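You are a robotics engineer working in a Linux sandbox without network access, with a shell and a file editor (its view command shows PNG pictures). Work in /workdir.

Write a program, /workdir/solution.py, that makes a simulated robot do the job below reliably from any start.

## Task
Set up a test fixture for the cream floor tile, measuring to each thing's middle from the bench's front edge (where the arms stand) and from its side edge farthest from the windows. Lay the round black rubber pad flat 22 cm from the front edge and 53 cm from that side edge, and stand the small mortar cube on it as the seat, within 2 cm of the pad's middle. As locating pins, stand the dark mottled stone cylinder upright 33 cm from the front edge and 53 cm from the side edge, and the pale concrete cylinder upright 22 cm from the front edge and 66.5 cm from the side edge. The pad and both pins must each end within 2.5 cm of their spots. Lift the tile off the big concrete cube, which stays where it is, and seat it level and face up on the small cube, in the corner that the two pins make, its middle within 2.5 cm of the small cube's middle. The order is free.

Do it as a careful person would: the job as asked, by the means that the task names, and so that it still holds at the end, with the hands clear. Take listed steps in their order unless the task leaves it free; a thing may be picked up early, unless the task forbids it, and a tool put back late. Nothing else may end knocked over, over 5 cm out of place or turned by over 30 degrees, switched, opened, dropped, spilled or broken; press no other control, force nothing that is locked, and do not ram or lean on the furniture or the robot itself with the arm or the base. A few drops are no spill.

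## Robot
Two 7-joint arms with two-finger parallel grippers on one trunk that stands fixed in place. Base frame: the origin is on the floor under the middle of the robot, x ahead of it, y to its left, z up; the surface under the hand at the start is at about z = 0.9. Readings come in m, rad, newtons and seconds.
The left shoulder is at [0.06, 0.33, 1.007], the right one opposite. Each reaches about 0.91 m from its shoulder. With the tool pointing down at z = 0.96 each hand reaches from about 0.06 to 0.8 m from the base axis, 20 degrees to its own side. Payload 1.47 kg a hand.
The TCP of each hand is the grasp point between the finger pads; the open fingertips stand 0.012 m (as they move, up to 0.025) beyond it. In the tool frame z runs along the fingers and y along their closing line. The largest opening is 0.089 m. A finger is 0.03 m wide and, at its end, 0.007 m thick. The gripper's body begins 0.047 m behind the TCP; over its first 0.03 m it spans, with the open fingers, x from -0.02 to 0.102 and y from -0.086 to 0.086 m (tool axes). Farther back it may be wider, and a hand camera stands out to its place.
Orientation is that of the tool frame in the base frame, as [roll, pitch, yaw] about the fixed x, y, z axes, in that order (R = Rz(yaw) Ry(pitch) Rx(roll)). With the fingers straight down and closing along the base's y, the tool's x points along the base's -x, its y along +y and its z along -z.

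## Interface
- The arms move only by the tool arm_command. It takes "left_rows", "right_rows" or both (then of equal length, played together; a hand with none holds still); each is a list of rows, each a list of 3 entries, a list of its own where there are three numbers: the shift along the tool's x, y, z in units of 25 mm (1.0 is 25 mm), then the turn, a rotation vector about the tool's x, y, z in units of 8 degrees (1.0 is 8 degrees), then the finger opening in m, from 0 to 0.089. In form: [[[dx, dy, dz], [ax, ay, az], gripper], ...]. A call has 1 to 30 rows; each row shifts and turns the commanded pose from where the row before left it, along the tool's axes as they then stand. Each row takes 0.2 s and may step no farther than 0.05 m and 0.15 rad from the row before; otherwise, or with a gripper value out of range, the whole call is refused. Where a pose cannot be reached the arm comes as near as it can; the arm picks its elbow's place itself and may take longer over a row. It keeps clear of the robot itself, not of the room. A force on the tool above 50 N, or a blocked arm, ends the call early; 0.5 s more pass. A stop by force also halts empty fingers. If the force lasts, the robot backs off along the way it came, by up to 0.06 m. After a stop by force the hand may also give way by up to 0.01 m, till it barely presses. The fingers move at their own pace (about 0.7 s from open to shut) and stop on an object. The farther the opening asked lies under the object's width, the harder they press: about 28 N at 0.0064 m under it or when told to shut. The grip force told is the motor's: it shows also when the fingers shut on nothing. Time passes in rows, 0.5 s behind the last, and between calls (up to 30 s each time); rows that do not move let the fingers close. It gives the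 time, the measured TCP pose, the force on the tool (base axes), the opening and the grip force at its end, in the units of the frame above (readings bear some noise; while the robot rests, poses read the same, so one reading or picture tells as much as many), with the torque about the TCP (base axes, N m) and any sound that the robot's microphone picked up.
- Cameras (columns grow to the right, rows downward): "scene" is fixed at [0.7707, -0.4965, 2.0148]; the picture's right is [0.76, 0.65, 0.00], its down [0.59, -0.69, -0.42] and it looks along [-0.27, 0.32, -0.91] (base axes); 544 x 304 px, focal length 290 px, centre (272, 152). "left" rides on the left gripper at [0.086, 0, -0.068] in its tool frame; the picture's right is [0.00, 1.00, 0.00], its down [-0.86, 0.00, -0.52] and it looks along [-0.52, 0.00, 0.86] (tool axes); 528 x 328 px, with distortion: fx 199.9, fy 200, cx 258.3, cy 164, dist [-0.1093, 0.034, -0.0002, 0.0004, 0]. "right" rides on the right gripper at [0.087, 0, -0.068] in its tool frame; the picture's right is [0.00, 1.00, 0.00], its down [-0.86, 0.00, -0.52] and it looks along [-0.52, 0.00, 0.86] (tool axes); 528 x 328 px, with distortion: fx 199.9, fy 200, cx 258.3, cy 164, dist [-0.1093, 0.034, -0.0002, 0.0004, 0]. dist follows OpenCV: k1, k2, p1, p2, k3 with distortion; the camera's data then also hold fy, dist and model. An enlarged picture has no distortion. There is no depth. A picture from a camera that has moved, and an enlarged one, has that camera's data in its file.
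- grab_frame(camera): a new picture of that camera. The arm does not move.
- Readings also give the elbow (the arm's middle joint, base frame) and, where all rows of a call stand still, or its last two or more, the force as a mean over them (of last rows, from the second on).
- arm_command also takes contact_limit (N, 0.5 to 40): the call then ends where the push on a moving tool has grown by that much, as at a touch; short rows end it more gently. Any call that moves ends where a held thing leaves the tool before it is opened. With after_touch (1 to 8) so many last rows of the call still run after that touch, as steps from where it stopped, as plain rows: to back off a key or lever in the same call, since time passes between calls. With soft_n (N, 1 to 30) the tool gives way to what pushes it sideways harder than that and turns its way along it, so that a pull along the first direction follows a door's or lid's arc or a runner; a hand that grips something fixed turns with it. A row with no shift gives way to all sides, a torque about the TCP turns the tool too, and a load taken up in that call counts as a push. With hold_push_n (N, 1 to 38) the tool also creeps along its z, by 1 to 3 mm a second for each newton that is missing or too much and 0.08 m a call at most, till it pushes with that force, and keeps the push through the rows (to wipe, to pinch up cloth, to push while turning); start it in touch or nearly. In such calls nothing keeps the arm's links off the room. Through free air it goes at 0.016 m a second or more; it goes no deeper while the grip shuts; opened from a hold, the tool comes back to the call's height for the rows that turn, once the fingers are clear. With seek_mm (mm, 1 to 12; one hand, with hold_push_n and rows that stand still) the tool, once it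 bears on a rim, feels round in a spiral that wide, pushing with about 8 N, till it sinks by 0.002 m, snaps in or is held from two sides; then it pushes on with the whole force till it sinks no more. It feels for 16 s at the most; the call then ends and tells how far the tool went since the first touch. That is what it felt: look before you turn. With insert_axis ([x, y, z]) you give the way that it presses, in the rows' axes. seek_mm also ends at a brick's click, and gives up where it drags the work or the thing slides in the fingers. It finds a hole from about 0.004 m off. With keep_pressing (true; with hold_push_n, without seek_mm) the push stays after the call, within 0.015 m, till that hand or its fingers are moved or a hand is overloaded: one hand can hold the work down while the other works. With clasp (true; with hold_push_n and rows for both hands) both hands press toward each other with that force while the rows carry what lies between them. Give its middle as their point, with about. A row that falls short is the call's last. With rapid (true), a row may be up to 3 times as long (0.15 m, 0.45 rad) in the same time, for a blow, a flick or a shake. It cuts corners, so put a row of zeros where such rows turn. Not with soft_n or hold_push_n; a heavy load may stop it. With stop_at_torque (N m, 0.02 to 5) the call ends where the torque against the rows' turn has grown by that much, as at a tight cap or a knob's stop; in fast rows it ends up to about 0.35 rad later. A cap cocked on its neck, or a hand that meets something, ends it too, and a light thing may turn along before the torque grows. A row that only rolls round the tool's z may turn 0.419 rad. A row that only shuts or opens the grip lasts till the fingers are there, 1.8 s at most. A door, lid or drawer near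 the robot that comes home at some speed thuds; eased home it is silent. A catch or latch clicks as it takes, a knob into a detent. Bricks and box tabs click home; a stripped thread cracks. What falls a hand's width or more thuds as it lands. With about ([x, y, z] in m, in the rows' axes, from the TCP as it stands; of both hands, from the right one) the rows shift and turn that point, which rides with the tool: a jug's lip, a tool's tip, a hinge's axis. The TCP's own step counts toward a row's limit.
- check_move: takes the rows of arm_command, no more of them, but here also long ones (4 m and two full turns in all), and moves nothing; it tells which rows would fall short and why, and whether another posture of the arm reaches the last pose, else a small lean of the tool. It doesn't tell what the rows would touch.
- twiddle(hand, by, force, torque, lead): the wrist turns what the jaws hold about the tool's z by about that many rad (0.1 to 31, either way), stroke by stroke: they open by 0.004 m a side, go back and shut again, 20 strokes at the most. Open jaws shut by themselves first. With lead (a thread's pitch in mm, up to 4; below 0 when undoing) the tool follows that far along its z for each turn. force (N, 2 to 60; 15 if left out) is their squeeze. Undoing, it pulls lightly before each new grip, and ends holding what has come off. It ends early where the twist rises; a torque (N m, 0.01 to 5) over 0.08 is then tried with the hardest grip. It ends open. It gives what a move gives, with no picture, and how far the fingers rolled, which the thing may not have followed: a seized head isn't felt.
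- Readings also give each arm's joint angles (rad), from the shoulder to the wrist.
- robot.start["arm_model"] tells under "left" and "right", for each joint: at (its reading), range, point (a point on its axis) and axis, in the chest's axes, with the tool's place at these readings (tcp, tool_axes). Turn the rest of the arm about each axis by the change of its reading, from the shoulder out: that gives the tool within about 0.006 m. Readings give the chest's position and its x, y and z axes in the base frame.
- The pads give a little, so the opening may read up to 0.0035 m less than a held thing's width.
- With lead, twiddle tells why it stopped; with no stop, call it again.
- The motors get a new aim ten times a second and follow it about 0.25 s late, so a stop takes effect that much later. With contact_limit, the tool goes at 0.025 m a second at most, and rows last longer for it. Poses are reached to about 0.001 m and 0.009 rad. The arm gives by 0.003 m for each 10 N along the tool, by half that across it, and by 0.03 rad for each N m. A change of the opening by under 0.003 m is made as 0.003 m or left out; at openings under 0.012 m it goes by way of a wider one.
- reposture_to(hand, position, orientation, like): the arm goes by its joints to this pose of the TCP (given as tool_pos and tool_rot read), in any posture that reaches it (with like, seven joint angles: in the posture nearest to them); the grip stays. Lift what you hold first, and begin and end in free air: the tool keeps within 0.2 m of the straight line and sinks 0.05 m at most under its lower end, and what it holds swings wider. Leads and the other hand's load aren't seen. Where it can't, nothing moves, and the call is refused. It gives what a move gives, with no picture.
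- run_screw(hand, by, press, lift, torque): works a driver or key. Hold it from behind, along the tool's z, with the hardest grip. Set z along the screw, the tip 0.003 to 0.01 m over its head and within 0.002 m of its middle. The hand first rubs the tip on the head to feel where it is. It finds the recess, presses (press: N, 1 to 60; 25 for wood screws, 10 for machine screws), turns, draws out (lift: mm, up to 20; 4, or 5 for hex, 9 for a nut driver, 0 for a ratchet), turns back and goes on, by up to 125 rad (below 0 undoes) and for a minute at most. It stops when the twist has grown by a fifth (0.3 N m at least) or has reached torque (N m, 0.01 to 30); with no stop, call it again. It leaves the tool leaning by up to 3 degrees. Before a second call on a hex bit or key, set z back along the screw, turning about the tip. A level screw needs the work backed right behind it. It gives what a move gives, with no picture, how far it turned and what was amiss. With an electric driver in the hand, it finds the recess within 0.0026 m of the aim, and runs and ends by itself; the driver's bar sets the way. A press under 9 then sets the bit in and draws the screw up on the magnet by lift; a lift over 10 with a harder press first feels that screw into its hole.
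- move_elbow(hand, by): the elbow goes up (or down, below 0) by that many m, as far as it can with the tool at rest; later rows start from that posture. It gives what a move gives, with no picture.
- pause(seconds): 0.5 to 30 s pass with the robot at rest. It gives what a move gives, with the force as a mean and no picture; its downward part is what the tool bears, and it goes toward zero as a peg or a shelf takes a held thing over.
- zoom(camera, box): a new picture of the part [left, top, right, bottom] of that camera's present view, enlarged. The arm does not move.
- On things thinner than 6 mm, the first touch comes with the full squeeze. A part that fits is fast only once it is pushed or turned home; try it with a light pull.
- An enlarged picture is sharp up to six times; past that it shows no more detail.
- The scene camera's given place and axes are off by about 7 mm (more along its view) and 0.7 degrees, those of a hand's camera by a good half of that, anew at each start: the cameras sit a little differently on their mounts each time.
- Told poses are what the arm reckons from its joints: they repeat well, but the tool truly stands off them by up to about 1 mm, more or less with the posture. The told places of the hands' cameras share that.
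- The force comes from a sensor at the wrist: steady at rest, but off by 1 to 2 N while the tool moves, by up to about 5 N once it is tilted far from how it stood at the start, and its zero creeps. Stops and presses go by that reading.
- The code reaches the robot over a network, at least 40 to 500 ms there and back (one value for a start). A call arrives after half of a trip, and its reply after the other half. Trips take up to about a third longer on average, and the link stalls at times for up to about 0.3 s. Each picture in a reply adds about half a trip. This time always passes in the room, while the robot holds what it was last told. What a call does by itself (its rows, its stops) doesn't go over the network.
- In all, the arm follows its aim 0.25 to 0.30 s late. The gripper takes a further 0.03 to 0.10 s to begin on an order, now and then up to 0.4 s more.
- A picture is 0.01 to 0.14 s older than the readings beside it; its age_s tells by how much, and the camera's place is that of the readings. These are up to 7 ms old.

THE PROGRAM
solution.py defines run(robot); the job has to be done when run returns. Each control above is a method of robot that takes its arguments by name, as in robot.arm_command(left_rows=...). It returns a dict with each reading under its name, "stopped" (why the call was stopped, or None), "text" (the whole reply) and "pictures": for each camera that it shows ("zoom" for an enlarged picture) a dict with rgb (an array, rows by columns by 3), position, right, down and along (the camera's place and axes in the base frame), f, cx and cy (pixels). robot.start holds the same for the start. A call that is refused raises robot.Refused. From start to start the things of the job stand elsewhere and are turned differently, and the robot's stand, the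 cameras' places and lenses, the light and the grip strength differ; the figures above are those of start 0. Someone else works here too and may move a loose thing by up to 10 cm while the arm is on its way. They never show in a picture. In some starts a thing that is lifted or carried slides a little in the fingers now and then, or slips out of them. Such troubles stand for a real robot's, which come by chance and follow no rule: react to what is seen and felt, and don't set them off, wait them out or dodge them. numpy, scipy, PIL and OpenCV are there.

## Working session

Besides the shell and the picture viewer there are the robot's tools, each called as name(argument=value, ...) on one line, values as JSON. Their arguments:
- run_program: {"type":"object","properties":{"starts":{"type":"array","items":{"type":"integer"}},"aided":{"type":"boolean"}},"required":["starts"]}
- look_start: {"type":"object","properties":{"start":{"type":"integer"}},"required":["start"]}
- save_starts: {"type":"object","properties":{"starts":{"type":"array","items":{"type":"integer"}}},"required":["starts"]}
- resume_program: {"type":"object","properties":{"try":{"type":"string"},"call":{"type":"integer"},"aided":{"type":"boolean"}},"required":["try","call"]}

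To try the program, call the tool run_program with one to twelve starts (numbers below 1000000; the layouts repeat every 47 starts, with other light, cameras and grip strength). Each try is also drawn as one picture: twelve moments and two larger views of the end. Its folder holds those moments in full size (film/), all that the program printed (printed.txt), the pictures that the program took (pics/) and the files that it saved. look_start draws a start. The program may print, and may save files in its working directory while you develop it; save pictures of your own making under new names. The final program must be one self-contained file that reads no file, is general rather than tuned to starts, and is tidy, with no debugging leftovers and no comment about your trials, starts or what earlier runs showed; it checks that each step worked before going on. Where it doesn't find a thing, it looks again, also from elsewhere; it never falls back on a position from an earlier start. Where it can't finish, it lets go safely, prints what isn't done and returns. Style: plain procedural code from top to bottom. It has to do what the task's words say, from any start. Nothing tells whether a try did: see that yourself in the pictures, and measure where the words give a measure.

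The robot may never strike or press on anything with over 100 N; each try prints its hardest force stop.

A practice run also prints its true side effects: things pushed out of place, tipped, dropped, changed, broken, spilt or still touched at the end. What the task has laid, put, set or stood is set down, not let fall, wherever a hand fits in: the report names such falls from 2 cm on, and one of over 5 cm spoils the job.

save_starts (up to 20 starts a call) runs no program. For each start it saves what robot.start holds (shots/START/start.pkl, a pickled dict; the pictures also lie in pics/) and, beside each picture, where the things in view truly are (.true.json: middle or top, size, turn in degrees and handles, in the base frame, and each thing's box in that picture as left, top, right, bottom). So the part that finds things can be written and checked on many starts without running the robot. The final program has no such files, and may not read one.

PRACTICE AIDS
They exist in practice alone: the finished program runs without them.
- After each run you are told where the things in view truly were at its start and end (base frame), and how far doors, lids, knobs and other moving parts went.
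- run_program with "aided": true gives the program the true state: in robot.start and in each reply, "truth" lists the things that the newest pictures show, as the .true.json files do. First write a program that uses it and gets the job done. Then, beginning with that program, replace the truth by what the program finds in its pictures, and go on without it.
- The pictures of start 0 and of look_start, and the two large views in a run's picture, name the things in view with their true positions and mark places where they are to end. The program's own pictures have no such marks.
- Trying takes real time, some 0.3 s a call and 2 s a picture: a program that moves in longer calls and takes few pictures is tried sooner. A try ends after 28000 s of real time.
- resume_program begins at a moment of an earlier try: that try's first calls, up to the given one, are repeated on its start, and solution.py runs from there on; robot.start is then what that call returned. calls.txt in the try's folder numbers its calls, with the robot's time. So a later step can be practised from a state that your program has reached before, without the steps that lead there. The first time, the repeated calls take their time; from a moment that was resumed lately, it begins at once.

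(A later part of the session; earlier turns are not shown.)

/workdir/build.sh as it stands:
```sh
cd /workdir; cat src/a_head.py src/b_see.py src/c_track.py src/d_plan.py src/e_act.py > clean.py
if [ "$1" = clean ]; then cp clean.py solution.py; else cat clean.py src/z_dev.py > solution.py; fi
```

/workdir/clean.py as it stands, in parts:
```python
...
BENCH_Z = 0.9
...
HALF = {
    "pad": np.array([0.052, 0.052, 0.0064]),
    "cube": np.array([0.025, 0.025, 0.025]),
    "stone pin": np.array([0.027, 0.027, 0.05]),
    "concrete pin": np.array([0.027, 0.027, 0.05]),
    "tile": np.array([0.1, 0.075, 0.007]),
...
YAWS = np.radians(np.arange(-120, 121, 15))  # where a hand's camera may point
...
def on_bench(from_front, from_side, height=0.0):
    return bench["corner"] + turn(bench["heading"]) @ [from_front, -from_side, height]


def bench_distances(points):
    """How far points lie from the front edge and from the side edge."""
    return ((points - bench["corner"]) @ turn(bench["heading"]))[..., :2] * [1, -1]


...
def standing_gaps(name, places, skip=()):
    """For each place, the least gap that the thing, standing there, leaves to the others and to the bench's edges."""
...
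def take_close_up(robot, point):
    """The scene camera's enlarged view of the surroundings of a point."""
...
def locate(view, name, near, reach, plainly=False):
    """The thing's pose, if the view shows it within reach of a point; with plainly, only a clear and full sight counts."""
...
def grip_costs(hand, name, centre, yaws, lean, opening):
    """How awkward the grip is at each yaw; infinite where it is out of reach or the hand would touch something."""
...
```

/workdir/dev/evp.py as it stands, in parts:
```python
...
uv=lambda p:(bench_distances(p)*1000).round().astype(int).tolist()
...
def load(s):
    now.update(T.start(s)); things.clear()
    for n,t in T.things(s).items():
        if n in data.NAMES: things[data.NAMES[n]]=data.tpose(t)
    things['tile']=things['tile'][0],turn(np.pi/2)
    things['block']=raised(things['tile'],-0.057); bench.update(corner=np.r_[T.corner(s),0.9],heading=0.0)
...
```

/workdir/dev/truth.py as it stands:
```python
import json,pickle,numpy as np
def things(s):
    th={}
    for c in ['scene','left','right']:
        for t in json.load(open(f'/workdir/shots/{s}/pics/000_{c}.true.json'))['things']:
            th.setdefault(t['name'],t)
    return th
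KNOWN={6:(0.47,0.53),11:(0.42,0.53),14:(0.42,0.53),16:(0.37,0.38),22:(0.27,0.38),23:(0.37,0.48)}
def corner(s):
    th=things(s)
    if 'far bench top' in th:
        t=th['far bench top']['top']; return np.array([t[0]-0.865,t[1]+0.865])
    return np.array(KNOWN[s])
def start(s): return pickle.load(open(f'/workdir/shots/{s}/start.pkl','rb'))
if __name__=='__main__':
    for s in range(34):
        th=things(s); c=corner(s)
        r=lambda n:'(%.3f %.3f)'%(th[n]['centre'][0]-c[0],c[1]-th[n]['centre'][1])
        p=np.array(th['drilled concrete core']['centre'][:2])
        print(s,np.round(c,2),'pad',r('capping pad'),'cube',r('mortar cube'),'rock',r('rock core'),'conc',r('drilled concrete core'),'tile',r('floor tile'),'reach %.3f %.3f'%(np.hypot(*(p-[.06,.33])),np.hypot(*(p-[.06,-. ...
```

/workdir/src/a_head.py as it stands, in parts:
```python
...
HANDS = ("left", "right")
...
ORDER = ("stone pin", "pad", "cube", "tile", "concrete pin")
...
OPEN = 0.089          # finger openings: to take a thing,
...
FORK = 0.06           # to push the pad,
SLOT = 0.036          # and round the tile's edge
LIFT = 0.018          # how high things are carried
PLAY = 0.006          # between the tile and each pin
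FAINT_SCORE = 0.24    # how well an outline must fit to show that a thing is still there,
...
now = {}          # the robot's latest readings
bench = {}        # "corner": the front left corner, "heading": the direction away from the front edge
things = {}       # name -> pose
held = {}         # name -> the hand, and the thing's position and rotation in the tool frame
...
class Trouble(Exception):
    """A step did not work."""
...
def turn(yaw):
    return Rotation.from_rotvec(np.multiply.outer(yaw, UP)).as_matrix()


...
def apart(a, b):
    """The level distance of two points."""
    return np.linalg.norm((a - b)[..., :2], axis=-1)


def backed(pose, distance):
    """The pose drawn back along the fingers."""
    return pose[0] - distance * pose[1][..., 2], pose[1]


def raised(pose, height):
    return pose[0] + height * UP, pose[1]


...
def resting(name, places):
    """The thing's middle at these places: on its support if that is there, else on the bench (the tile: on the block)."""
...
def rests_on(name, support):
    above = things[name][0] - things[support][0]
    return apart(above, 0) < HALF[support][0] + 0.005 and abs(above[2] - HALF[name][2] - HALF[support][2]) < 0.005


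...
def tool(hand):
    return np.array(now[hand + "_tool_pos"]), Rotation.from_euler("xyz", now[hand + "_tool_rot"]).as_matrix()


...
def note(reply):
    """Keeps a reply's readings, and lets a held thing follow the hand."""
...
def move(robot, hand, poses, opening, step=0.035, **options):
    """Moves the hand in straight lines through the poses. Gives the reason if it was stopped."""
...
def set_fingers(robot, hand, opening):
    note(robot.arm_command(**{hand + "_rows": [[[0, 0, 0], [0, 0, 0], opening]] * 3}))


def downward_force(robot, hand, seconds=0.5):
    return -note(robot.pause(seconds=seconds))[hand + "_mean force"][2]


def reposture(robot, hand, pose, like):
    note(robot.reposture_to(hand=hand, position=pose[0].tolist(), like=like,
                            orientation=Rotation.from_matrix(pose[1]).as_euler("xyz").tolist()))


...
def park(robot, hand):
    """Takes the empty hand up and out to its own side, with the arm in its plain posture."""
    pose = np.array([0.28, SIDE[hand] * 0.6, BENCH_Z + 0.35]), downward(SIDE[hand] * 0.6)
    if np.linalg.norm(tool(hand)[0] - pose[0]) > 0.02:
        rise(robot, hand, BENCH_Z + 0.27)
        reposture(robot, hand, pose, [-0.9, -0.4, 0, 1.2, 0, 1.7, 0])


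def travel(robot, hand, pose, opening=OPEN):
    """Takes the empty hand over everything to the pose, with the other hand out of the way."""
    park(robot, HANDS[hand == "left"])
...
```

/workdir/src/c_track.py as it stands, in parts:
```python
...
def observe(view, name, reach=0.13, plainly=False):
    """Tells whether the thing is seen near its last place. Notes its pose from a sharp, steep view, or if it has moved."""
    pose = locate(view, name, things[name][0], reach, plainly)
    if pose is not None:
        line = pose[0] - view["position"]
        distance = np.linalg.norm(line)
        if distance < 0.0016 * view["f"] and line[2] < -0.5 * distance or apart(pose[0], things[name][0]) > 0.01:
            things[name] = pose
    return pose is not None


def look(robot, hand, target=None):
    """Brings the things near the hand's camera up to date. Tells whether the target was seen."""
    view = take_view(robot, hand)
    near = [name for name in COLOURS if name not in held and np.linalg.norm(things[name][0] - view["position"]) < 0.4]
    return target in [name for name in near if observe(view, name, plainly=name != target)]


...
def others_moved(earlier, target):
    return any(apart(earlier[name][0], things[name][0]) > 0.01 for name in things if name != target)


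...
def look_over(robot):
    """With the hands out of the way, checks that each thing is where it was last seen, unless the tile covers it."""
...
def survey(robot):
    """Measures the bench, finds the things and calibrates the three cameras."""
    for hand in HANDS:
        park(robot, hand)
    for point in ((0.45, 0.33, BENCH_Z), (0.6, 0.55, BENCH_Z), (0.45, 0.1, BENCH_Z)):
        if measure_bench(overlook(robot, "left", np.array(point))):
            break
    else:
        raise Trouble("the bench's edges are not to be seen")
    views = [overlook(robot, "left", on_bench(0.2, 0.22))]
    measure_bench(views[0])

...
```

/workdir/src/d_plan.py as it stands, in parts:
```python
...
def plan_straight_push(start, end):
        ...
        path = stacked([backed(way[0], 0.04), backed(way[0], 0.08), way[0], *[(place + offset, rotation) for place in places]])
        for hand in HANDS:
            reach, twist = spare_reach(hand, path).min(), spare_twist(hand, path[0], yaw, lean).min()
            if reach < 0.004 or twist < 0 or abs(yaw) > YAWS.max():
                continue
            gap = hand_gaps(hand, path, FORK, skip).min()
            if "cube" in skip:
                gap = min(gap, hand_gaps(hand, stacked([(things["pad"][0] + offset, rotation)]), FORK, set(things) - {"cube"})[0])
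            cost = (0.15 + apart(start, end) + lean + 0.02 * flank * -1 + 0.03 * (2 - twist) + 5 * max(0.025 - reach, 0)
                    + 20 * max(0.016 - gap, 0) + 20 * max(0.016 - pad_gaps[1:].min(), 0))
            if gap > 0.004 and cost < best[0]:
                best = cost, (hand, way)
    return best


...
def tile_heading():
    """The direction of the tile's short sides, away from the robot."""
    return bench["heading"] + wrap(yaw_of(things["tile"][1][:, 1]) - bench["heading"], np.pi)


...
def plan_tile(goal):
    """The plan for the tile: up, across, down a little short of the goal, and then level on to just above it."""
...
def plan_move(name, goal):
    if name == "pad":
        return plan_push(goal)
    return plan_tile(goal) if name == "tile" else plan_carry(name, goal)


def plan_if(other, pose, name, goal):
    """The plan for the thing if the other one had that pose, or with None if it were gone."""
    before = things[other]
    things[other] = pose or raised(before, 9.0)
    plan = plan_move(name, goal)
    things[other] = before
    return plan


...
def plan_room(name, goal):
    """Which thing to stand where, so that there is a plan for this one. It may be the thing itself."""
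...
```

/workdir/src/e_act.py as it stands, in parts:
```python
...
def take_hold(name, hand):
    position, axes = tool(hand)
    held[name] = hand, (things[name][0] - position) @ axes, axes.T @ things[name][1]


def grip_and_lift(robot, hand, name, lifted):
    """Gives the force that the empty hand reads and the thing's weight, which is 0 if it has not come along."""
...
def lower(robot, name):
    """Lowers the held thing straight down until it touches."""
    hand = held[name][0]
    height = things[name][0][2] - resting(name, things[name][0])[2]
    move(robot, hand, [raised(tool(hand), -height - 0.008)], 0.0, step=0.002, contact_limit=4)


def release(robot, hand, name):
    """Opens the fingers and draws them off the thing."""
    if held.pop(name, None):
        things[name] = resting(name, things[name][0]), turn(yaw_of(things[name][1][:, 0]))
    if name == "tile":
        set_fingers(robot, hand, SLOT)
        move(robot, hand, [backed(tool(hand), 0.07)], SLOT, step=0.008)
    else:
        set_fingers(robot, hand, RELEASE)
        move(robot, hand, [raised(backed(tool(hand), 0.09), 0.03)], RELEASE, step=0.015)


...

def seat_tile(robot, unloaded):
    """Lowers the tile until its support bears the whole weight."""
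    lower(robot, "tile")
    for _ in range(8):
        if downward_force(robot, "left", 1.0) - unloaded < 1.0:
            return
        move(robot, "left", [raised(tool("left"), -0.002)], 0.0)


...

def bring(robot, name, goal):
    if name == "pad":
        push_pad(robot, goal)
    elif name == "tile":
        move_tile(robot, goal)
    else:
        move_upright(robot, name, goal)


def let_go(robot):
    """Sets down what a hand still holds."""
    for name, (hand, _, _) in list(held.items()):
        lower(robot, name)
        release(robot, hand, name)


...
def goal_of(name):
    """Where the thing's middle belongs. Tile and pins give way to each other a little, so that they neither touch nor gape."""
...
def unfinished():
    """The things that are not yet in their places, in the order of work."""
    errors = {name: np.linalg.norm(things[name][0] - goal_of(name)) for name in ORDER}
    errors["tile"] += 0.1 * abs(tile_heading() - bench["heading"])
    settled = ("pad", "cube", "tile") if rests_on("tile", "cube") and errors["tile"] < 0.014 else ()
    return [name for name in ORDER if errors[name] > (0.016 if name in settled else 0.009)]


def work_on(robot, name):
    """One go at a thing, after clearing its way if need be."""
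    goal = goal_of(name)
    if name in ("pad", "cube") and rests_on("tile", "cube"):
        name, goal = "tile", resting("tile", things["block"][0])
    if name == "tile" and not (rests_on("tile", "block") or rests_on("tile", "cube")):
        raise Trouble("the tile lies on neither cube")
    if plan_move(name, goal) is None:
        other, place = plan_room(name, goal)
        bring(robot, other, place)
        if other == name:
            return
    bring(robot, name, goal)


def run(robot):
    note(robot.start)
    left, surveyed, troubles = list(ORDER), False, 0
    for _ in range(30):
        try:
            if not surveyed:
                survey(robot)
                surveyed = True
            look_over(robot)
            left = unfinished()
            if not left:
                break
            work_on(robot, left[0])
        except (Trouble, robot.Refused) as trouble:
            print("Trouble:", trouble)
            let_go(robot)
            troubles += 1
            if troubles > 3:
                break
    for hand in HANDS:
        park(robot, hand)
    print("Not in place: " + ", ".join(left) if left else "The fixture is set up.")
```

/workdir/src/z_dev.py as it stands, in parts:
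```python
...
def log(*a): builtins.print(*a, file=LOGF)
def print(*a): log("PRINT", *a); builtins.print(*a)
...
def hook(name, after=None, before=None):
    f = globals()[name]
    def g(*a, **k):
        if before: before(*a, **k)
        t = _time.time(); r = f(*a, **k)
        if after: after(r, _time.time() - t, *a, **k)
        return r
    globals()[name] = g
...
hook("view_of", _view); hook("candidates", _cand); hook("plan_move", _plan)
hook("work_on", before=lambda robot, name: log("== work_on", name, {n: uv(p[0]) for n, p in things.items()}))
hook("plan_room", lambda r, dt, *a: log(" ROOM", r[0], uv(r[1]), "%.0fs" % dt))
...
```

View /tmp/show.png

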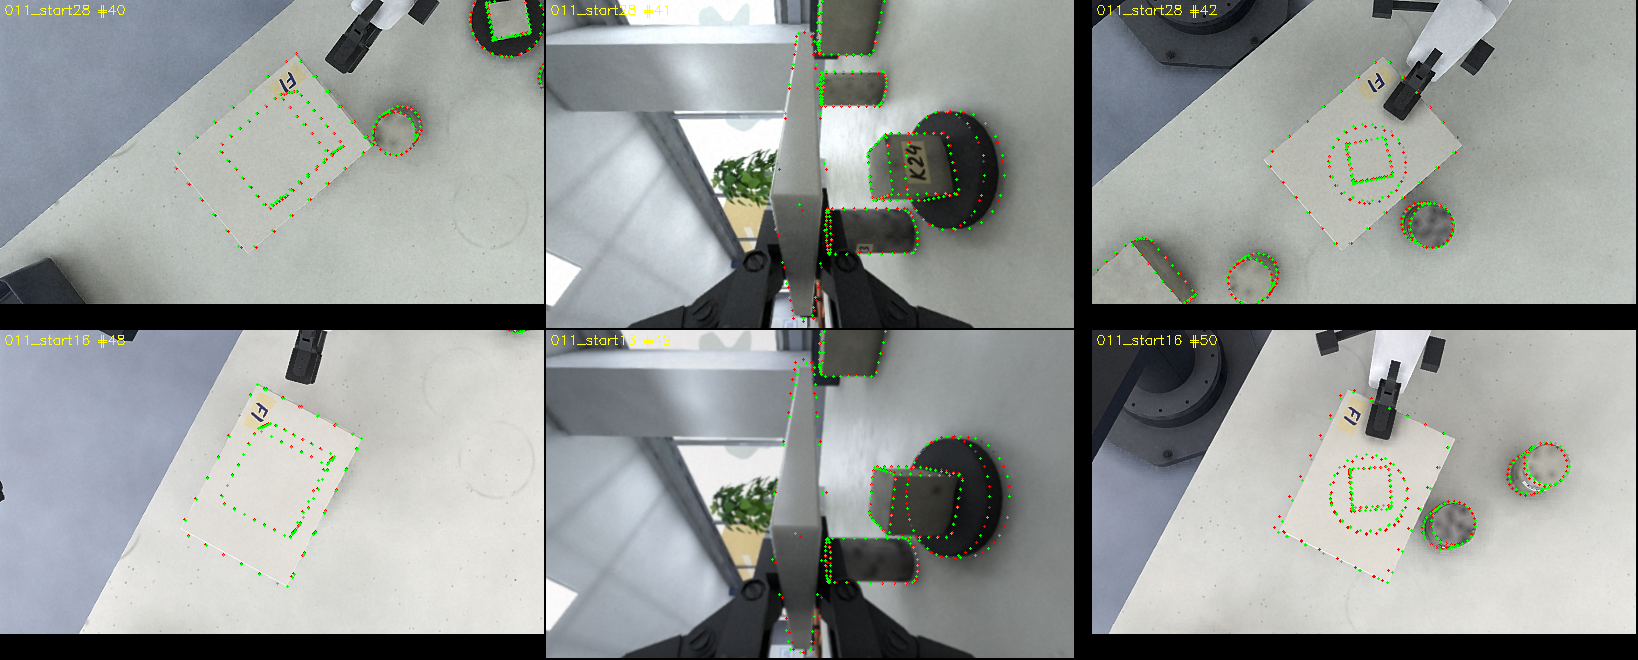

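```bash
cd /workdir; cat dev/evp.py; python3 - <<'EOF'
p='src/e_act.py'; s=open(p).read()

s=s.replace('''        set_fingers(robot, hand, SLOT)
        move(robot, hand, [backed(tool(hand), 0.07)], SLOT, step=0.008)
''','''        set_fingers(robot, hand, SLOT)
        free = raised(tool(hand), things["tile"][0][2] + 0.003 - tool(hand)[0][2])
        move(robot, hand, [free, backed(free, 0.07)], SLOT, step=0.008)
''')
s=s.replace('''    """Lowers the held thing straight down until it touches."""
    hand = held[name][0]
    height = things[name][0][2] - resting(name, things[name][0])[2]
    move(robot, hand, [raised(tool(hand), -height - 0.008)], 0.0, step=0.002, contact_limit=4)
''','''    """Lowers the held thing straight down until it touches. Tells whether it did."""
    hand = held[name][0]
    height = things[name][0][2] - resting(name, things[name][0])[2]
    return bool(move(robot, hand, [raised(tool(hand), -height - 0.007)], 0.0, step=0.002, contact_limit=4))
''')
a=s.index('def seat_tile('); b=s.index('def bring(')
s=s[:a]+'''def approach_tile(robot, goal):
    """Slides the left hand's fingers round the tile's edge. Gives the plan, or None if the scene has to be gone over anew."""
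    plan, planned = plan_tile(goal), dict(things)
    if plan is None:
        return None
    for hand in HANDS:
        park(robot, hand)
    ready = backed(plan[1][0], 0.07)
    reposture(robot, "left", raised(backed(ready, 0.03), 0.17), [0.7, 0.6, 0.1, 1.6, 2.3, 0.8, 2.0])
    if move(robot, "left", [ready], SLOT, step=0.005, contact_limit=8):
        return None
    seen = observe(take_close_up(robot, things["tile"][0]), "tile")
    plan = plan_tile(goal)
    if plan is None or not seen or others_moved(planned, None):
        return None
    take = plan[1][0]
    if move(robot, "left", [backed(take, 0.07), take], SLOT, step=0.005, contact_limit=5):
        move(robot, "left", [backed(take, 0.07)], SLOT, step=0.008)
        return None
    return plan


def aimed(robot, goal, put):
    """The pose put, corrected for how one picture shows the tile in the fingers and the stone pin beside it."""
    view = take_close_up(robot, things["tile"][0])
    observe(view, "stone pin", 0.015)
    pose = locate(view, "tile", things["tile"][0], 0.04)
    if pose is None:
        return put
    things["tile"] = pose
    take_hold("tile", "left")
    swing = turn(bench["heading"] - tile_heading())
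    middle = goal_of("tile") if apart(goal, things["cube"][0]) < 0.03 else goal
    position = middle - swing @ (pose[0] - tool("left")[0])
    return np.r_[position[:2], put[0][2]], swing @ put[1]


def carry_tile(robot, goal, way):
    """Tells whether the tile has touched down at the goal, with nothing in its way and its seat still there."""
    planned = dict(things)
    for pose in way:
        touched = move(robot, "left", [aimed(robot, goal, pose) if pose is way[-1] else pose], 0.0, step=0.005, contact_limit=6)
        look(robot, "left")
        if touched or others_moved(planned, "tile"):
            return False
    return lower(robot, "tile")


def move_tile(robot, goal):
    """Takes the tile by its overhanging left edge and lays it level with its middle at the goal, or else puts it back."""
    plan = approach_tile(robot, goal)
    if plan is None:
        return
    _, lifted, *way = plan[1]
    unloaded, weight = grip_and_lift(robot, "left", "tile", lifted)
    if "tile" in held and not (weight and carry_tile(robot, goal, way)):
        move(robot, "left", [raised(tool("left"), lifted[0][2] - tool("left")[0][2]), lifted], 0.0, step=0.01)
        lower(robot, "tile")
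    for _ in range(3):
        if downward_force(robot, "left", 1.0) - unloaded < 2.0:
            break
        move(robot, "left", [raised(tool("left"), -0.002)], 0.0)
    release(robot, "left", "tile")
    look(robot, "left", "tile")
    park(robot, "left")
    observe(take_close_up(robot, things["tile"][0]), "tile")


'''+s[b:]

a=s.index('def work_on(')
s=s[:a]+'''def work_on(robot, name):
    """One go at a thing, after clearing its way if need be."""
    goal = goal_of(name)
    if name in ("pad", "cube") and rests_on("tile", "cube"):
        name, goal = "tile", resting("tile", things["block"][0])
    if name == "tile" and not (rests_on("tile", "block") or rests_on("tile", "cube")):
        raise Trouble("the tile lies on neither cube")
    if plan_move(name, goal) is None:
        other, place = plan_room(name, goal)
        bring(robot, other, place)
        if other == name:
            return
    bring(robot, name, goal)


def run(robot):
    for state in (now, bench, things, held, corrections):
        state.clear()
    note(robot.start)
    undone, surveyed, troubles = list(ORDER), False, 0
    for _ in range(30):
        try:
            if not surveyed:
                survey(robot)
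                surveyed = True
            look_over(robot)
            undone = unfinished()
            if not undone:
                break
            pad_first = undone[:2] == ["stone pin", "pad"] and plan_if("pad", None, "stone pin", goal_of("stone pin")) \\
                and not plan_move("stone pin", goal_of("stone pin"))
            work_on(robot, "pad" if pad_first else undone[0])
        except (Trouble, robot.Refused) as trouble:
            print("Trouble:", trouble)
            let_go(robot)
            troubles += 1
            if troubles > 3:
                break
    for hand in HANDS:
        park(robot, hand)
    print("Not in place: " + ", ".join(undone) if undone else "The fixture is set up.")
'''
open(p,'w').write(s)

p='src/a_head.py'; s=open(p).read()
s=s.replace('SLOT = 0.036 ','SLOT = 0.028 ')
s=s.replace('''        reposture(robot, hand, pose, [-0.9, -0.4, 0, 1.2, 0, 1.7, 0])
''','''        try:
            reposture(robot, hand, pose, [-0.9, -0.4, 0, 1.2, 0, 1.7, 0])
        except robot.Refused:
            move(robot, hand, [pose], min(now[hand + "_opening"], OPEN))
''')
s=s.replace('''PLAY = 0.006 ''','''MOVED = 0.013         # a shift that is more than a camera's error
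PLAY = 0.006 ''')
open(p,'w').write(s)

p='src/c_track.py'; s=open(p).read()
s=s.replace('line[2] < -0.5 * distance or apart(pose[0], things[name][0]) > 0.01:','line[2] < -0.6 * distance or apart(pose[0], things[name][0]) > MOVED:')
s=s.replace('things[name][0]) > 0.01 for name in things if name != target)','things[name][0]) > MOVED for name in things if name != target)')
s=s.replace('''    """Measures the bench, finds the things and calibrates the three cameras."""
''','''    """Measures the bench, finds the things and calibrates the three cameras."""
    things.clear()
''')
open(p,'w').write(s)
p='src/d_plan.py'; s=open(p).read()
s=s.replace('lean + 0.02 * flank * -1 + ','lean - 0.02 * flank + ')
open(p,'w').write(s)
EOF
bash build.sh
```

```text
# offline check of the planner over the known layouts
import sys,time; sys.path.insert(0,'/workdir/dev')
exec(open('/workdir/clean.py').read())
import truth as T, data
np.set_printoptions(precision=3,suppress=True,linewidth=200)
uv=lambda p:(bench_distances(p)*1000).round().astype(int).tolist()
def bring(robot,name,goal):
    t=time.time(); plan=plan_move(name,goal)
    if plan is None: out.append('%s NONE'%name); return
    hand,way=plan
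    if name=='pad':
        d=way[1][0]-way[0][0]; d=d*(1-0.012/np.linalg.norm(d))
        for n in (['cube'] if rests_on('cube','pad') else [])+['pad']: things[n]=things[n][0]+d,things[n][1]
    else: things[name]=goal,things[name][1]
    out.append('%s:%s%.0f%s'%(name.split()[0][:5],hand[0].upper(),np.degrees(np.arccos(-way[0][1][2,2])),'' if apart(things[name][0],goal_of(name))<0.005 else '@%s'%uv(things[name][0])))
def load(s):
    now.update(T.start(s)); things.clear()
    for n,t in T.things(s).items():
        if n in data.NAMES: things[data.NAMES[n]]=data.tpose(t)
    things['tile']=things['tile'][0],turn(np.pi/2)
    things['block']=raised(things['tile'],-0.057); bench.update(corner=np.r_[T.corner(s),0.9],heading=0.0)
if __name__=='__main__':
  for s in range(int(sys.argv[1]),34,int(sys.argv[2])):
    load(s); out=[]; t=time.time()
    try:
        for _ in range(14):
            if not unfinished(): break
            work_on(None,unfinished()[0])
    except Trouble as e: out.append('TROUBLE %s'%e)
    print(s,T.corner(s).round(2),' '.join(out),unfinished() or '','%.0fs'%(time.time()-t),flush=True)
```

```bash
cd /workdir; python3 - <<'EOF'
p='src/e_act.py'; s=open(p).read()
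s=s.replace('''def work_on(robot, name):
    """One go at a thing, after clearing its way if need be."""
    goal = goal_of(name)
''','''def work_on(robot, undone):
    """One go at the first thing that is not in place, after clearing its way if need be."""
    name = undone[0]
    if undone[:2] == ["stone pin", "pad"] and not plan_move(name, goal_of(name)) and plan_move("pad", goal_of("pad")):
        name = "pad"
    goal = goal_of(name)
''')
a=s.index('            pad_first ='); b=s.index('        except (Trouble')
s=s[:a]+'            work_on(robot, undone)\n'+s[b:]
open(p,'w').write(s)
p='dev/evp.py'; s=open(p).read()
s=s.replace('work_on(None,unfinished()[0])','work_on(None,unfinished())')
open(p,'w').write(s)
EOF
bash build.sh; nproc
cat > dev/fuzz.py <<'EOF'
import sys
args=sys.argv[1:]; sys.argv=['x']
exec(open('/workdir/dev/evp.py').read().split("if __name__")[0])
def shove(rng):
    for _ in range(200):
        left=unfinished()
        if not left: return
        n=left[0] if rng.random()<0.6 else rng.choice(['pad','cube','stone pin','concrete pin'])
        if n=='tile' or (n=='pad' and rests_on('cube','pad')) or (n=='cube' and rests_on('tile','cube')): continue
        a=rng.uniform(0,2*np.pi); p=things[n][0]+rng.uniform(0.03,0.1)*np.array([np.cos(a),np.sin(a),0]); p[2]=BENCH_Z+HALF[n][2]
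        if standing_gaps(n,p[None])[0]>0.012 and bench_distances(p).min()>HALF[n][0]+0.01:
            things[n]=p,turn(rng.uniform(-.4,.4))@things[n][1]; out.append('<%s %s>'%(n,uv(p))); return
for seed in range(int(args[0]),int(args[1]),int(args[2])):
    rng=np.random.default_rng(seed); s=seed%34
    load(s); out=[]; t=time.time(); when=set(rng.integers(0,6,2)); bad=False
    try:
        for k in range(20):
            if k in when: shove(rng)
            if not unfinished(): break
            work_on(None,unfinished())
    except Trouble as e: out.append('TROUBLE %s'%e); bad=True
    bad|=bool(unfinished())
    print('BAD' if bad else 'ok',seed,s,T.corner(s).round(2),' '.join(out),{n:uv(p[0]) for n,p in things.items()} if bad else '','%.0fs'%(time.time()-t),flush=True)
EOF
export OMP_NUM_THREADS=1; (timeout 500 python3 dev/fuzz.py 0 200 2 > /tmp/f0.txt &  timeout 500 python3 dev/fuzz.py 1 200 2 > /tmp/f1.txt; wait); cat /tmp/f0.txt /tmp/f1.txt | grep -c ok;  cat /tmp/f0.txt /tmp/f1.txt | grep BAD
```

```text
2
190
BAD 60 26 [0.32 0.73] stone:L0 <concrete pin [663, 548]> pad:L0@[80, 312] pad:L0 cube:L0 tile:L90 TROUBLE there is no free way for the concrete pin {'pad': [220, 530], 'cube': [220, 530], 'stone pin': [330, 530], 'concrete pin': [663, 548], 'tile': [222, 532], 'block': [149, 870]} 10s
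BAD 110 8 [0.42 0.53] stone:R30 pad:L0 cube:L10 <concrete pin [292, 468]> TROUBLE there is no free way for the tile {'pad': [220, 530], 'cube': [220, 530], 'stone pin': [330, 530], 'concrete pin': [292, 468], 'tile': [144, 870], 'block': [144, 870]} 1s
BAD 178 8 [0.42 0.53] stone:R30 pad:L0 cube:L10 <concrete pin [321, 459]> TROUBLE there is no free way for the tile {'pad': [220, 530], 'cube': [220, 530], 'stone pin': [330, 530], 'concrete pin': [321, 459], 'tile': [144, 870], 'block': [144, 870]} 1s
BAD 188 18 [0.42 0.48] <concrete pin [359, 528]> pad:L0@[137, 428] pad:L0 <concrete pin [338, 456]> stone:R35 cube:L10 tile:L90 TROUBLE there is no free way for the concrete pin {'pad': [220, 530], 'cube': [220, 530], 'stone pin': [330, 530], 'concrete pin': [338, 456], 'tile': [222, 532], 'block': [203, 870]} 17s
BAD 21 21 [0.42 0.53] stone:R30 <cube [299, 253]> pad:L0 cube:L10 tile:L90 <concrete pin [509, 489]> TROUBLE there is no free way for the concrete pin {'pad': [220, 530], 'cube': [220, 530], 'stone pin': [330, 530], 'concrete pin': [509, 489], 'tile': [222, 532], 'block': [144, 870]} 8s
BAD 47 13 [0.42 0.53] <cube [305, 206]> stone:L30 pad:L0 cube:L10 tile:L90 <concrete pin [557, 823]> TROUBLE there is no free way for the concrete pin {'pad': [220, 530], 'cube': [220, 530], 'stone pin': [330, 530], 'concrete pin': [557, 823], 'tile': [222, 532], 'block': [190, 870]} 7s
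BAD 165 29 [0.47 0.58] stone:L30 pad:L0 <cube [241, 359]> cube:L10 <concrete pin [517, 446]> tile:L90 TROUBLE there is no free way for the concrete pin {'pad': [220, 530], 'cube': [220, 530], 'stone pin': [330, 530], 'concrete pin': [517, 446], 'tile': [222, 532], 'block': [157, 870]} 7s
BAD 167 31 [0.37 0.58] <concrete pin [585, 589]> stone:L20 pad:L0 cube:L0 tile:L90 <concrete pin [617, 677]> TROUBLE there is no free way for the concrete pin {'pad': [220, 530], 'cube': [220, 530], 'stone pin': [330, 530], 'concrete pin': [617, 677], 'tile': [222, 532], 'block': [160, 870]} 8s
BAD 181 11 [0.42 0.53] stone:L30 pad:L0@[182, 498] pad:L0 cube:L10 <concrete pin [294, 595]> TROUBLE there is no free way for the tile {'pad': [220, 530], 'cube': [220, 530], 'stone pin': [330, 530], 'concrete pin': [294, 595], 'tile': [156, 870], 'block': [156, 870]} 2s
BAD 191 21 [0.42 0.53] <pad [70, 152]> stone:R30 pad:L0@[170, 491] pad:L0 cube:L10 tile:L90 <concrete pin [509, 492]> TROUBLE there is no free way for the concrete pin {'pad': [220, 530], 'cube': [220, 530], 'stone pin': [330, 530], 'concrete pin': [509, 492], 'tile': [222, 532], 'block': [144, 870]} 8s<string>:15: RuntimeWarning: invalid value encountered in arccos
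```

```bash
cd /workdir; cat > /tmp/t2.py <<'EOF'
import sys
sys.argv=['x']
exec(open('/workdir/dev/evp.py').read().split("if __name__")[0])
cases=[(8,(292,468),False),(8,(321,459),False),(18,(338,456),True),(11,(294,595),False)]
for s,p,tile in cases:
    load(s)
    for n in ('stone pin','pad','cube')+(('tile',) if tile else ()): things[n]=goal_of(n),things[n][1]
    things['concrete pin']=on_bench(p[0]/1000,p[1]/1000,0.05),np.eye(3)
    for op in (0.089,0.076,0.068):
        r=[]
        for hand in HANDS:
            for lean in [0, 10, 20, 30, 35, 40, 45, 50, 55, 60, 65]:
                c=grip_costs(hand,'concrete pin',things['concrete pin'][0],YAWS,np.radians(lean),op)
                if np.isfinite(c).any(): r.append((hand[0],lean,np.degrees(YAWS[np.isfinite(c)]).round().astype(int).tolist()))
        print(s,p,op,r)
EOF
python3 /tmp/t2.py; python3 dev/truth.py | awk '{print $NF, $(NF-1)}' | awk '{print ($1<$2)?$1:$2}' | sort | tr '\n' ' '
```

```text
8 (292, 468) 0.089 [('l', 20, [-75, -60, -45, -30, -15]), ('l', 30, [-90, -75, -60, -45, -30, -15]), ('l', 35, [-90, -75, -60, -45, -30, -15]), ('l', 40, [-90, -75, -60, -45, -30, -15]), ('l', 45, [-90, -75, -60, -45, -30, -15]), ('l', 50, [-90, -75, -60, -45, -30, -15]), ('l', 55, [-75, -60, -45, -30, -15, 0]), ('l', 60, [-75, -60, -45, -30, -15, 0]), ('l', 65, [-75, -60, -45, -30, -15, 0]), ('r', 30, [-15]), ('r', 35, [-15]), ('r', 40, [-15]), ('r', 45, [-30, -15]), ('r', 50, [-30, -15]), ('r', 55, [-30, -15, 0]), ('r', 60, [-15, 0]), ('r', 65, [-15, 0])]
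8 (292, 468) 0.076 [('l', 20, [-75, -60, -45, -30, -15]), ('l', 30, [-90, -75, -60, -45, -30, -15]), ('l', 35, [-90, -75, -60, -45, -30, -15]), ('l', 40, [-90, -75, -60, -45, -30, -15]), ('l', 45, [-90, -75, -60, -45, -30, -15]), ('l', 50, [-90, -75, -60, -45, -30, -15]), ('l', 55, [-75, -60, -45, -30, -15]), ('l', 60, [-75, -60, -45, -30, -15, 0]), ('l', 65, [-75, -60, -45, -30, -15, 0]), ('r', 30, [-15]), ('r', 35, [-15]), ('r', 40, [-15]), ('r', 45, [-30, -15]), ('r', 50, [-30, -15]), ('r', 55, [-30, -15]), ('r', 60, [-15, 0]), ('r', 65, [-15, 0])]
8 (292, 468) 0.068 [('l', 20, [-75, -60, -45, -30, -15]), ('l', 30, [-90, -75, -60, -45, -30, -15]), ('l', 35, [-90, -75, -60, -45, -30, -15]), ('l', 40, [-90, -75, -60, -45, -30, -15]), ('l', 45, [-90, -75, -60, -45, -30, -15]), ('l', 50, [-90, -75, -60, -45, -30, -15]), ('l', 55, [-75, -60, -45, -30, -15, 0]), ('l', 60, [-75, -60, -45, -30, -15, 0]), ('l', 65, [-75, -60, -45, -30, -15, 0]), ('r', 30, [-15]), ('r', 35, [-15]), ('r', 40, [-15]), ('r', 45, [-30, -15]), ('r', 50, [-30, -15]), ('r', 55, [-30, -15, 0]), ('r', 60, [-15, 0]), ('r', 65, [-15, 0])]
8 (321, 459) 0.089 [('l', 20, [-60, -45]), ('l', 30, [-75, -60, -45]), ('l', 35, [-75, -60, -45]), ('l', 40, [-75, -60, -45]), ('l', 45, [-90, -75, -60, -45]), ('l', 50, [-75, -60, -45, -30]), ('l', 55, [-75, -60, -45, -30]), ('l', 60, [-75, -60, -45, -30]), ('l', 65, [-75, -60, -45, -30]), ('r', 60, [-30])]
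8 (321, 459) 0.076 [('l', 20, [-60, -45]), ('l', 30, [-75, -60, -45]), ('l', 35, [-75, -60, -45]), ('l', 40, [-75, -60, -45]), ('l', 45, [-90, -75, -60, -45]), ('l', 50, [-75, -60, -45]), ('l', 55, [-75, -60, -45, -30]), ('l', 60, [-75, -60, -45, -30]), ('l', 65, [-75, -60, -45, -30]), ('r', 60, [-30])]
8 (321, 459) 0.068 [('l', 20, [-60, -45]), ('l', 30, [-75, -60, -45]), ('l', 35, [-75, -60, -45]), ('l', 40, [-75, -60, -45]), ('l', 45, [-90, -75, -60, -45]), ('l', 50, [-75, -60, -45]), ('l', 55, [-75, -60, -45, -30]), ('l', 60, [-75, -60, -45, -30]), ('l', 65, [-75, -60, -45, -30]), ('r', 60, [-30])]
18 (338, 456) 0.089 []
18 (338, 456) 0.076 []
18 (338, 456) 0.068 [('l', 60, [-30]), ('l', 65, [-30]), ('r', 60, [-30])]
11 (294, 595) 0.089 [('l', 30, [15]), ('l', 35, [15]), ('l', 40, [15]), ('l', 45, [15, 30]), ('l', 50, [15, 30]), ('l', 55, [15, 30]), ('l', 60, [0, 15]), ('l', 65, [0, 15]), ('r', 20, [15, 30, 45, 60, 75]), ('r', 30, [15, 30, 45, 60, 75, 90]), ('r', 35, [15, 30, 45, 60, 75, 90]), ('r', 40, [15, 30, 45, 60, 75, 90]), ('r', 45, [15, 30, 45, 60, 75, 90]), ('r', 50, [15, 30, 45, 60, 75, 90]), ('r', 55, [15, 30, 45, 60, 75]), ('r', 60, [0, 15, 45, 60, 75]), ('r', 65, [0])]
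11 (294, 595) 0.076 [('l', 30, [15]), ('l', 35, [15]), ('l', 40, [15]), ('l', 45, [15, 30]), ('l', 50, [15, 30]), ('l', 55, [15, 30]), ('l', 60, [0, 15]), ('l', 65, [0, 15]), ('r', 20, [15, 30, 45, 60, 75]), ('r', 30, [15, 30, 45, 60, 75, 90]), ('r', 35, [15, 30, 45, 60, 75, 90]), ('r', 40, [15, 30, 45, 60, 75, 90]), ('r', 45, [15, 30, 45, 60, 75, 90]), ('r', 50, [15, 30, 45, 60, 75, 90]), ('r', 55, [15, 30, 45, 60, 75]), ('r', 60, [0, 15, 45, 60, 75]), ('r', 65, [0])]
11 (294, 595) 0.068 [('l', 30, [15]), ('l', 35, [15]), ('l', 40, [15]), ('l', 45, [15, 30]), ('l', 50, [15, 30]), ('l', 55, [0, 15, 30]), ('l', 60, [0, 15]), ('l', 65, [0, 15]), ('r', 20, [15, 30, 45, 60, 75]), ('r', 30, [15, 30, 45, 60, 75, 90]), ('r', 35, [15, 30, 45, 60, 75, 90]), ('r', 40, [15, 30, 45, 60, 75, 90]), ('r', 45, [15, 30, 45, 60, 75, 90]), ('r', 50, [15, 30, 45, 60, 75, 90]), ('r', 55, [0, 15, 30, 45, 60, 75]), ('r', 60, [0, 15, 45, 60, 75]), ('r', 65, [0])]
0.601 0.630 0.690 0.701 0.703 0.729 0.747 0.759 0.765 0.772 0.775 0.777 0.780 0.781 0.785 0.790 0.800 0.813 0.819 0.822 0.836 0.836 0.845 0.848 0.851 0.851 0.853 0.857 0.859 0.872 0.873 0.880 0.883 0.903 
```

```bash
cd /workdir; sed -i 's/things\[other\] = pose or raised(before, 9.0)/things[other] = pose or (before[0] + 9.0, before[1])/' src/d_plan.py; 
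python3 - <<'EOF'
p='/workdir/src/z_dev.py'; s=open(p).read()
s=s.replace('''hook("work_on", before=lambda robot, name: log("== work_on", name, ''','''hook("work_on", before=lambda robot, name: log("== work_on", name[0], ''')
open(p,'w').write(s)
EOF
bash build.sh; for s in 110 178 181; do python3 dev/fuzz.py $s $((s+1)) 1; done; rm runs/010_*/log.pkl
```

```text
ok 110 8 [0.42 0.53] stone:R30 pad:L0 cube:L10 <concrete pin [292, 468]> concr:L20@[340, 370] tile:L90 concr:L30  2s
ok 178 8 [0.42 0.53] stone:R30 pad:L0 cube:L10 <concrete pin [321, 459]> concr:L30@[340, 370] tile:L90 <concrete pin [412, 400]> concr:L35  2s
ok 181 11 [0.42 0.53] stone:L30 pad:L0@[182, 498] pad:L0 cube:L10 <concrete pin [294, 595]> concr:R20@[340, 770] tile:L90 concr:R20  3s
```

run_program(starts=[1,2,3,7,8,9,10,11], aided=true)

```text
start 1: the program ran to its end; ended at 398 s after 222 calls; force stops 0; side effects: none; picture: runs/012_start1/film.png
truly, at the start (base frame, m): capping pad middle [0.48, 0.268, 0.906], turned 159.0 degrees; far bench top top [1.235, -0.385, 0.9], turned -90.0 degrees; mortar cube middle [0.667, 0.211, 0.925], turned 1.0 degrees; rock core middle [0.554, 0.135, 0.95], turned -166.0 degrees; drilled concrete core middle [0.876, -0.023, 0.95], turned 159.0 degrees; floor tile middle [0.572, -0.39, 1.007], turned -90.0 degrees; concrete cube middle [0.572, -0.39, 0.95], turned -90.0 degrees
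truly, at the end (base frame, m): capping pad middle [0.59, -0.051, 0.906], turned 155.0 degrees; far bench top top [1.235, -0.385, 0.9], turned -90.0 degrees; mortar cube middle [0.59, -0.051, 0.938], turned -30.0 degrees; rock core middle [0.7, -0.051, 0.95], turned -166.0 degrees; drilled concrete core middle [0.593, -0.184, 0.95], turned -157.0 degrees; floor tile middle [0.593, -0.054, 0.97], turned -90.0 degrees
truly, parts that move: far bench front first drawer slides from 0 (shut) to 380 (open) mm: 0 at the start, 0 to 0 on the way, 0 at the end; far bench front second drawer slides from 0 (shut) to 380 (open) mm: 0 at the start, 0 to 0 on the way, 0 at the end
The stone pin has slipped.
The stone pin has slipped.
The fixture is set up.

start 2: the program ran to its end; ended at 323 s after 179 calls; force stops 0; side effects: none; picture: runs/012_start2/film.png
truly, at the start (base frame, m): capping pad middle [0.355, 0.163, 0.906], turned -23.0 degrees; far bench top top [1.135, -0.485, 0.9], turned -90.0 degrees; mortar cube middle [0.53, 0.108, 0.925], turned -90.0 degrees; rock core middle [0.562, 0.002, 0.95], turned -21.0 degrees; drilled concrete core middle [0.84, -0.151, 0.95], turned -26.0 degrees; floor tile middle [0.45, -0.482, 1.007], turned -90.0 degrees; concrete cube middle [0.45, -0.482, 0.95], turned -90.0 degrees
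truly, at the end (base frame, m): capping pad middle [0.493, -0.151, 0.906], turned -20.0 degrees; mortar cube middle [0.492, -0.149, 0.938], turned -135.0 degrees; rock core middle [0.604, -0.15, 0.95], turned -36.0 degrees; drilled concrete core middle [0.493, -0.285, 0.95], turned 48.0 degrees; floor tile middle [0.495, -0.151, 0.97], turned -90.0 degrees; concrete cube middle [0.45, -0.482, 0.95], turned -90.0 degrees
truly, parts that move: far bench front first drawer slides from 0 (shut) to 380 (open) mm: 0 at the start, 0 to 0 on the way, 0 at the end; far bench front second drawer slides from 0 (shut) to 380 (open) mm: 0 at the start, 0 to 0 on the way, 0 at the end
The fixture is set up.

start 3: the program ran to its end; ended at 331 s after 189 calls; force stops 0; side effects: none; picture: runs/012_start3/film.png
truly, at the start (base frame, m): capping pad middle [0.581, 0.318, 0.906], turned 31.0 degrees; far bench top top [1.335, -0.335, 0.9], turned -90.0 degrees; mortar cube middle [0.715, 0.252, 0.925], turned -99.0 degrees; rock core middle [0.542, 0.198, 0.95], turned -91.0 degrees; drilled concrete core middle [0.761, -0.339, 0.95], turned 48.0 degrees; floor tile middle [0.619, -0.34, 1.007], turned -90.0 degrees; concrete cube middle [0.619, -0.34, 0.95], turned -90.0 degrees
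truly, at the end (base frame, m): capping pad middle [0.692, 0.002, 0.906], turned 35.0 degrees; mortar cube middle [0.693, 0.002, 0.938], turned -120.0 degrees; rock core middle [0.801, 0.001, 0.95], turned -106.0 degrees; drilled concrete core middle [0.691, -0.135, 0.95], turned 139.0 degrees; floor tile middle [0.693, -0.003, 0.97], turned -89.0 degrees
truly, parts that move: far bench front first drawer slides from 0 (shut) to 380 (open) mm: 0 at the start, 0 to 0 on the way, 0 at the end; far bench front second drawer slides from 0 (shut) to 380 (open) mm: 0 at the start, 0 to 0 on the way, 0 at the end
The fixture is set up.

start 7: the program ran to its end; ended at 424 s after 212 calls; force stops 0; side effects: none; picture: runs/012_start7/film.png
truly, at the start (base frame, m): capping pad middle [0.487, 0.35, 0.906], turned -90.0 degrees; far bench top top [1.235, -0.285, 0.9], turned -90.0 degrees; mortar cube middle [0.603, 0.295, 0.925], turned 118.0 degrees; rock core middle [0.496, 0.1, 0.95], turned 9.0 degrees; drilled concrete core middle [0.846, -0.123, 0.95], turned 60.0 degrees; floor tile middle [0.567, -0.29, 1.007], turned -90.0 degrees; concrete cube middle [0.567, -0.29, 0.95], turned -90.0 degrees
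truly, at the end (base frame, m): capping pad middle [0.597, 0.051, 0.906], turned -85.0 degrees; mortar cube middle [0.598, 0.052, 0.938], turned 45.0 degrees; rock core middle [0.707, 0.052, 0.95], turned 9.0 degrees; drilled concrete core middle [0.596, -0.084, 0.95], turned 132.0 degrees; floor tile middle [0.599, 0.048, 0.97], turned -89.0 degrees
truly, parts that move: far bench front first drawer slides from 0 (shut) to 380 (open) mm: 0 at the start, 0 to 0 on the way, 0 at the end; far bench front second drawer slides from 0 (shut) to 380 (open) mm: 0 at the start, 0 to 0 on the way, 0 at the end
The concrete pin has slipped.
The fixture is set up.

start 8: the program ran to its end; ended at 396 s after 217 calls; force stops 0; side effects: none; picture: runs/012_start8/film.png
truly, at the start (base frame, m): capping pad middle [0.499, 0.296, 0.906], turned 137.0 degrees; far bench top top [1.285, -0.335, 0.9], turned -90.0 degrees; mortar cube middle [0.644, 0.25, 0.925], turned -90.0 degrees; rock core middle [0.45, 0.062, 0.95], turned 168.0 degrees; drilled concrete core middle [0.789, 0.097, 0.95], turned -17.0 degrees; floor tile middle [0.564, -0.34, 1.007], turned -90.0 degrees; concrete cube middle [0.564, -0.34, 0.95], turned -90.0 degrees
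truly, at the end (base frame, m): far bench top top [1.285, -0.335, 0.9], turned -90.0 degrees; rock core middle [0.756, 0.0, 0.95], turned 153.0 degrees; drilled concrete core middle [0.647, -0.137, 0.95], turned -78.0 degrees; floor tile middle [0.648, -0.001, 0.97], turned -90.0 degrees
truly, parts that move: far bench front first drawer slides from 0 (shut) to 380 (open) mm: 0 at the start, 0 to 0 on the way, 0 at the end; far bench front second drawer slides from 0 (shut) to 380 (open) mm: 0 at the start, 0 to 0 on the way, 0 at the end
The fixture is set up.

start 9: the program ran to its end; ended at 324 s after 189 calls; force stops 0; side effects: none; picture: runs/012_start9/film.png
truly, at the start (base frame, m): capping pad middle [0.344, 0.162, 0.906], turned -95.0 degrees; far bench top top [1.135, -0.485, 0.9], turned -90.0 degrees; mortar cube middle [0.516, 0.105, 0.925], turned 45.0 degrees; rock core middle [0.553, 0.002, 0.95], turned -169.0 degrees; drilled concrete core middle [0.91, -0.28, 0.95], turned -159.0 degrees; floor tile middle [0.473, -0.49, 1.007], turned -90.0 degrees; concrete cube middle [0.473, -0.49, 0.95], turned -90.0 degrees; far bench front first drawer middle [0.46, 0.065, 0.769], slid to 0.0 (shut 0.0, open 0.38)
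truly, at the end (base frame, m): capping pad middle [0.491, -0.15, 0.906], turned -90.0 degrees; far bench top top [1.135, -0.485, 0.9], turned -90.0 degrees; mortar cube middle [0.491, -0.149, 0.938], turned 45.0 degrees; rock core middle [0.6, -0.15, 0.95], turned 164.0 degrees; drilled concrete core middle [0.491, -0.282, 0.95], turned -99.0 degrees; floor tile middle [0.491, -0.151, 0.97], turned -90.0 degrees; concrete cube middle [0.473, -0.49, 0.95], turned -90.0 degrees
truly, parts that move: far bench front first drawer slides from 0 (shut) to 380 (open) mm: 0 at the start, 0 to 0 on the way, 0 at the end; far bench front second drawer slides from 0 (shut) to 380 (open) mm: 0 at the start, 0 to 0 on the way, 0 at the end
Trouble: it found no way there; nothing moved
The fixture is set up.

start 10: the program ran to its end; ended at 360 s after 200 calls; force stops 0; side effects: none; picture: runs/012_start10/film.png
truly, at the start (base frame, m): capping pad middle [0.439, 0.3, 0.906], turned -90.0 degrees; far bench top top [1.185, -0.335, 0.9], turned -90.0 degrees; mortar cube middle [0.581, 0.254, 0.925], turned -33.0 degrees; rock core middle [0.434, -0.026, 0.95], turned -138.0 degrees; drilled concrete core middle [0.832, -0.312, 0.95], turned -41.0 degrees; floor tile middle [0.519, -0.34, 1.007], turned -90.0 degrees; concrete cube middle [0.519, -0.34, 0.95], turned -90.0 degrees; far bench front first drawer middle [0.51, 0.215, 0.769], slid to 0.0 (shut 0.0, open 0.38)
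truly, at the end (base frame, m): capping pad middle [0.541, -0.001, 0.906], turned -92.0 degrees; mortar cube middle [0.542, 0.0, 0.938], turned -45.0 degrees; rock core middle [0.651, 0.0, 0.95], turned -138.0 degrees; drilled concrete core middle [0.541, -0.135, 0.95], turned 50.0 degrees; floor tile middle [0.544, -0.002, 0.97], turned -90.0 degrees
truly, parts that move: far bench front first drawer slides from 0 (shut) to 380 (open) mm: 0 at the start, 0 to 0 on the way, 0 at the end; far bench front second drawer slides from 0 (shut) to 380 (open) mm: 0 at the start, 0 to 0 on the way, 0 at the end
The fixture is set up.

start 11: the program ran to its end; ended at 152 s after 87 calls; force stops 0; side effects: none; picture: runs/012_start11/film.png
truly, at the start (base frame, m): capping pad middle [0.514, 0.315, 0.906], turned 25.0 degrees; mortar cube middle [0.656, 0.25, 0.925], turned -90.0 degrees; rock core middle [0.457, 0.18, 0.95], turned -118.0 degrees; drilled concrete core middle [0.801, -0.097, 0.95], turned 146.0 degrees; floor tile middle [0.576, -0.34, 1.007], turned -90.0 degrees; concrete cube middle [0.576, -0.34, 0.95], turned -90.0 degrees
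truly, at the end (base frame, m): capping pad middle [0.514, 0.315, 0.906], turned 25.0 degrees; mortar cube middle [0.656, 0.25, 0.925], turned -90.0 degrees; rock core middle [0.752, 0.002, 0.95], turned -130.0 degrees; drilled concrete core middle [0.801, -0.097, 0.95], turned 146.0 degrees; floor tile middle [0.576, -0.34, 1.007], turned -90.0 degrees
truly, parts that move: far bench front first drawer slides from 0 (shut) to 380 (open) mm: 0 at the start, 0 to 0 on the way, 0 at the end
Trouble: there is no free way for the pad
Trouble: there is no free way for the pad
Trouble: there is no free way for the pad
Trouble: there is no free way for the pad
Not in place: pad, cube, tile, concrete pin
```

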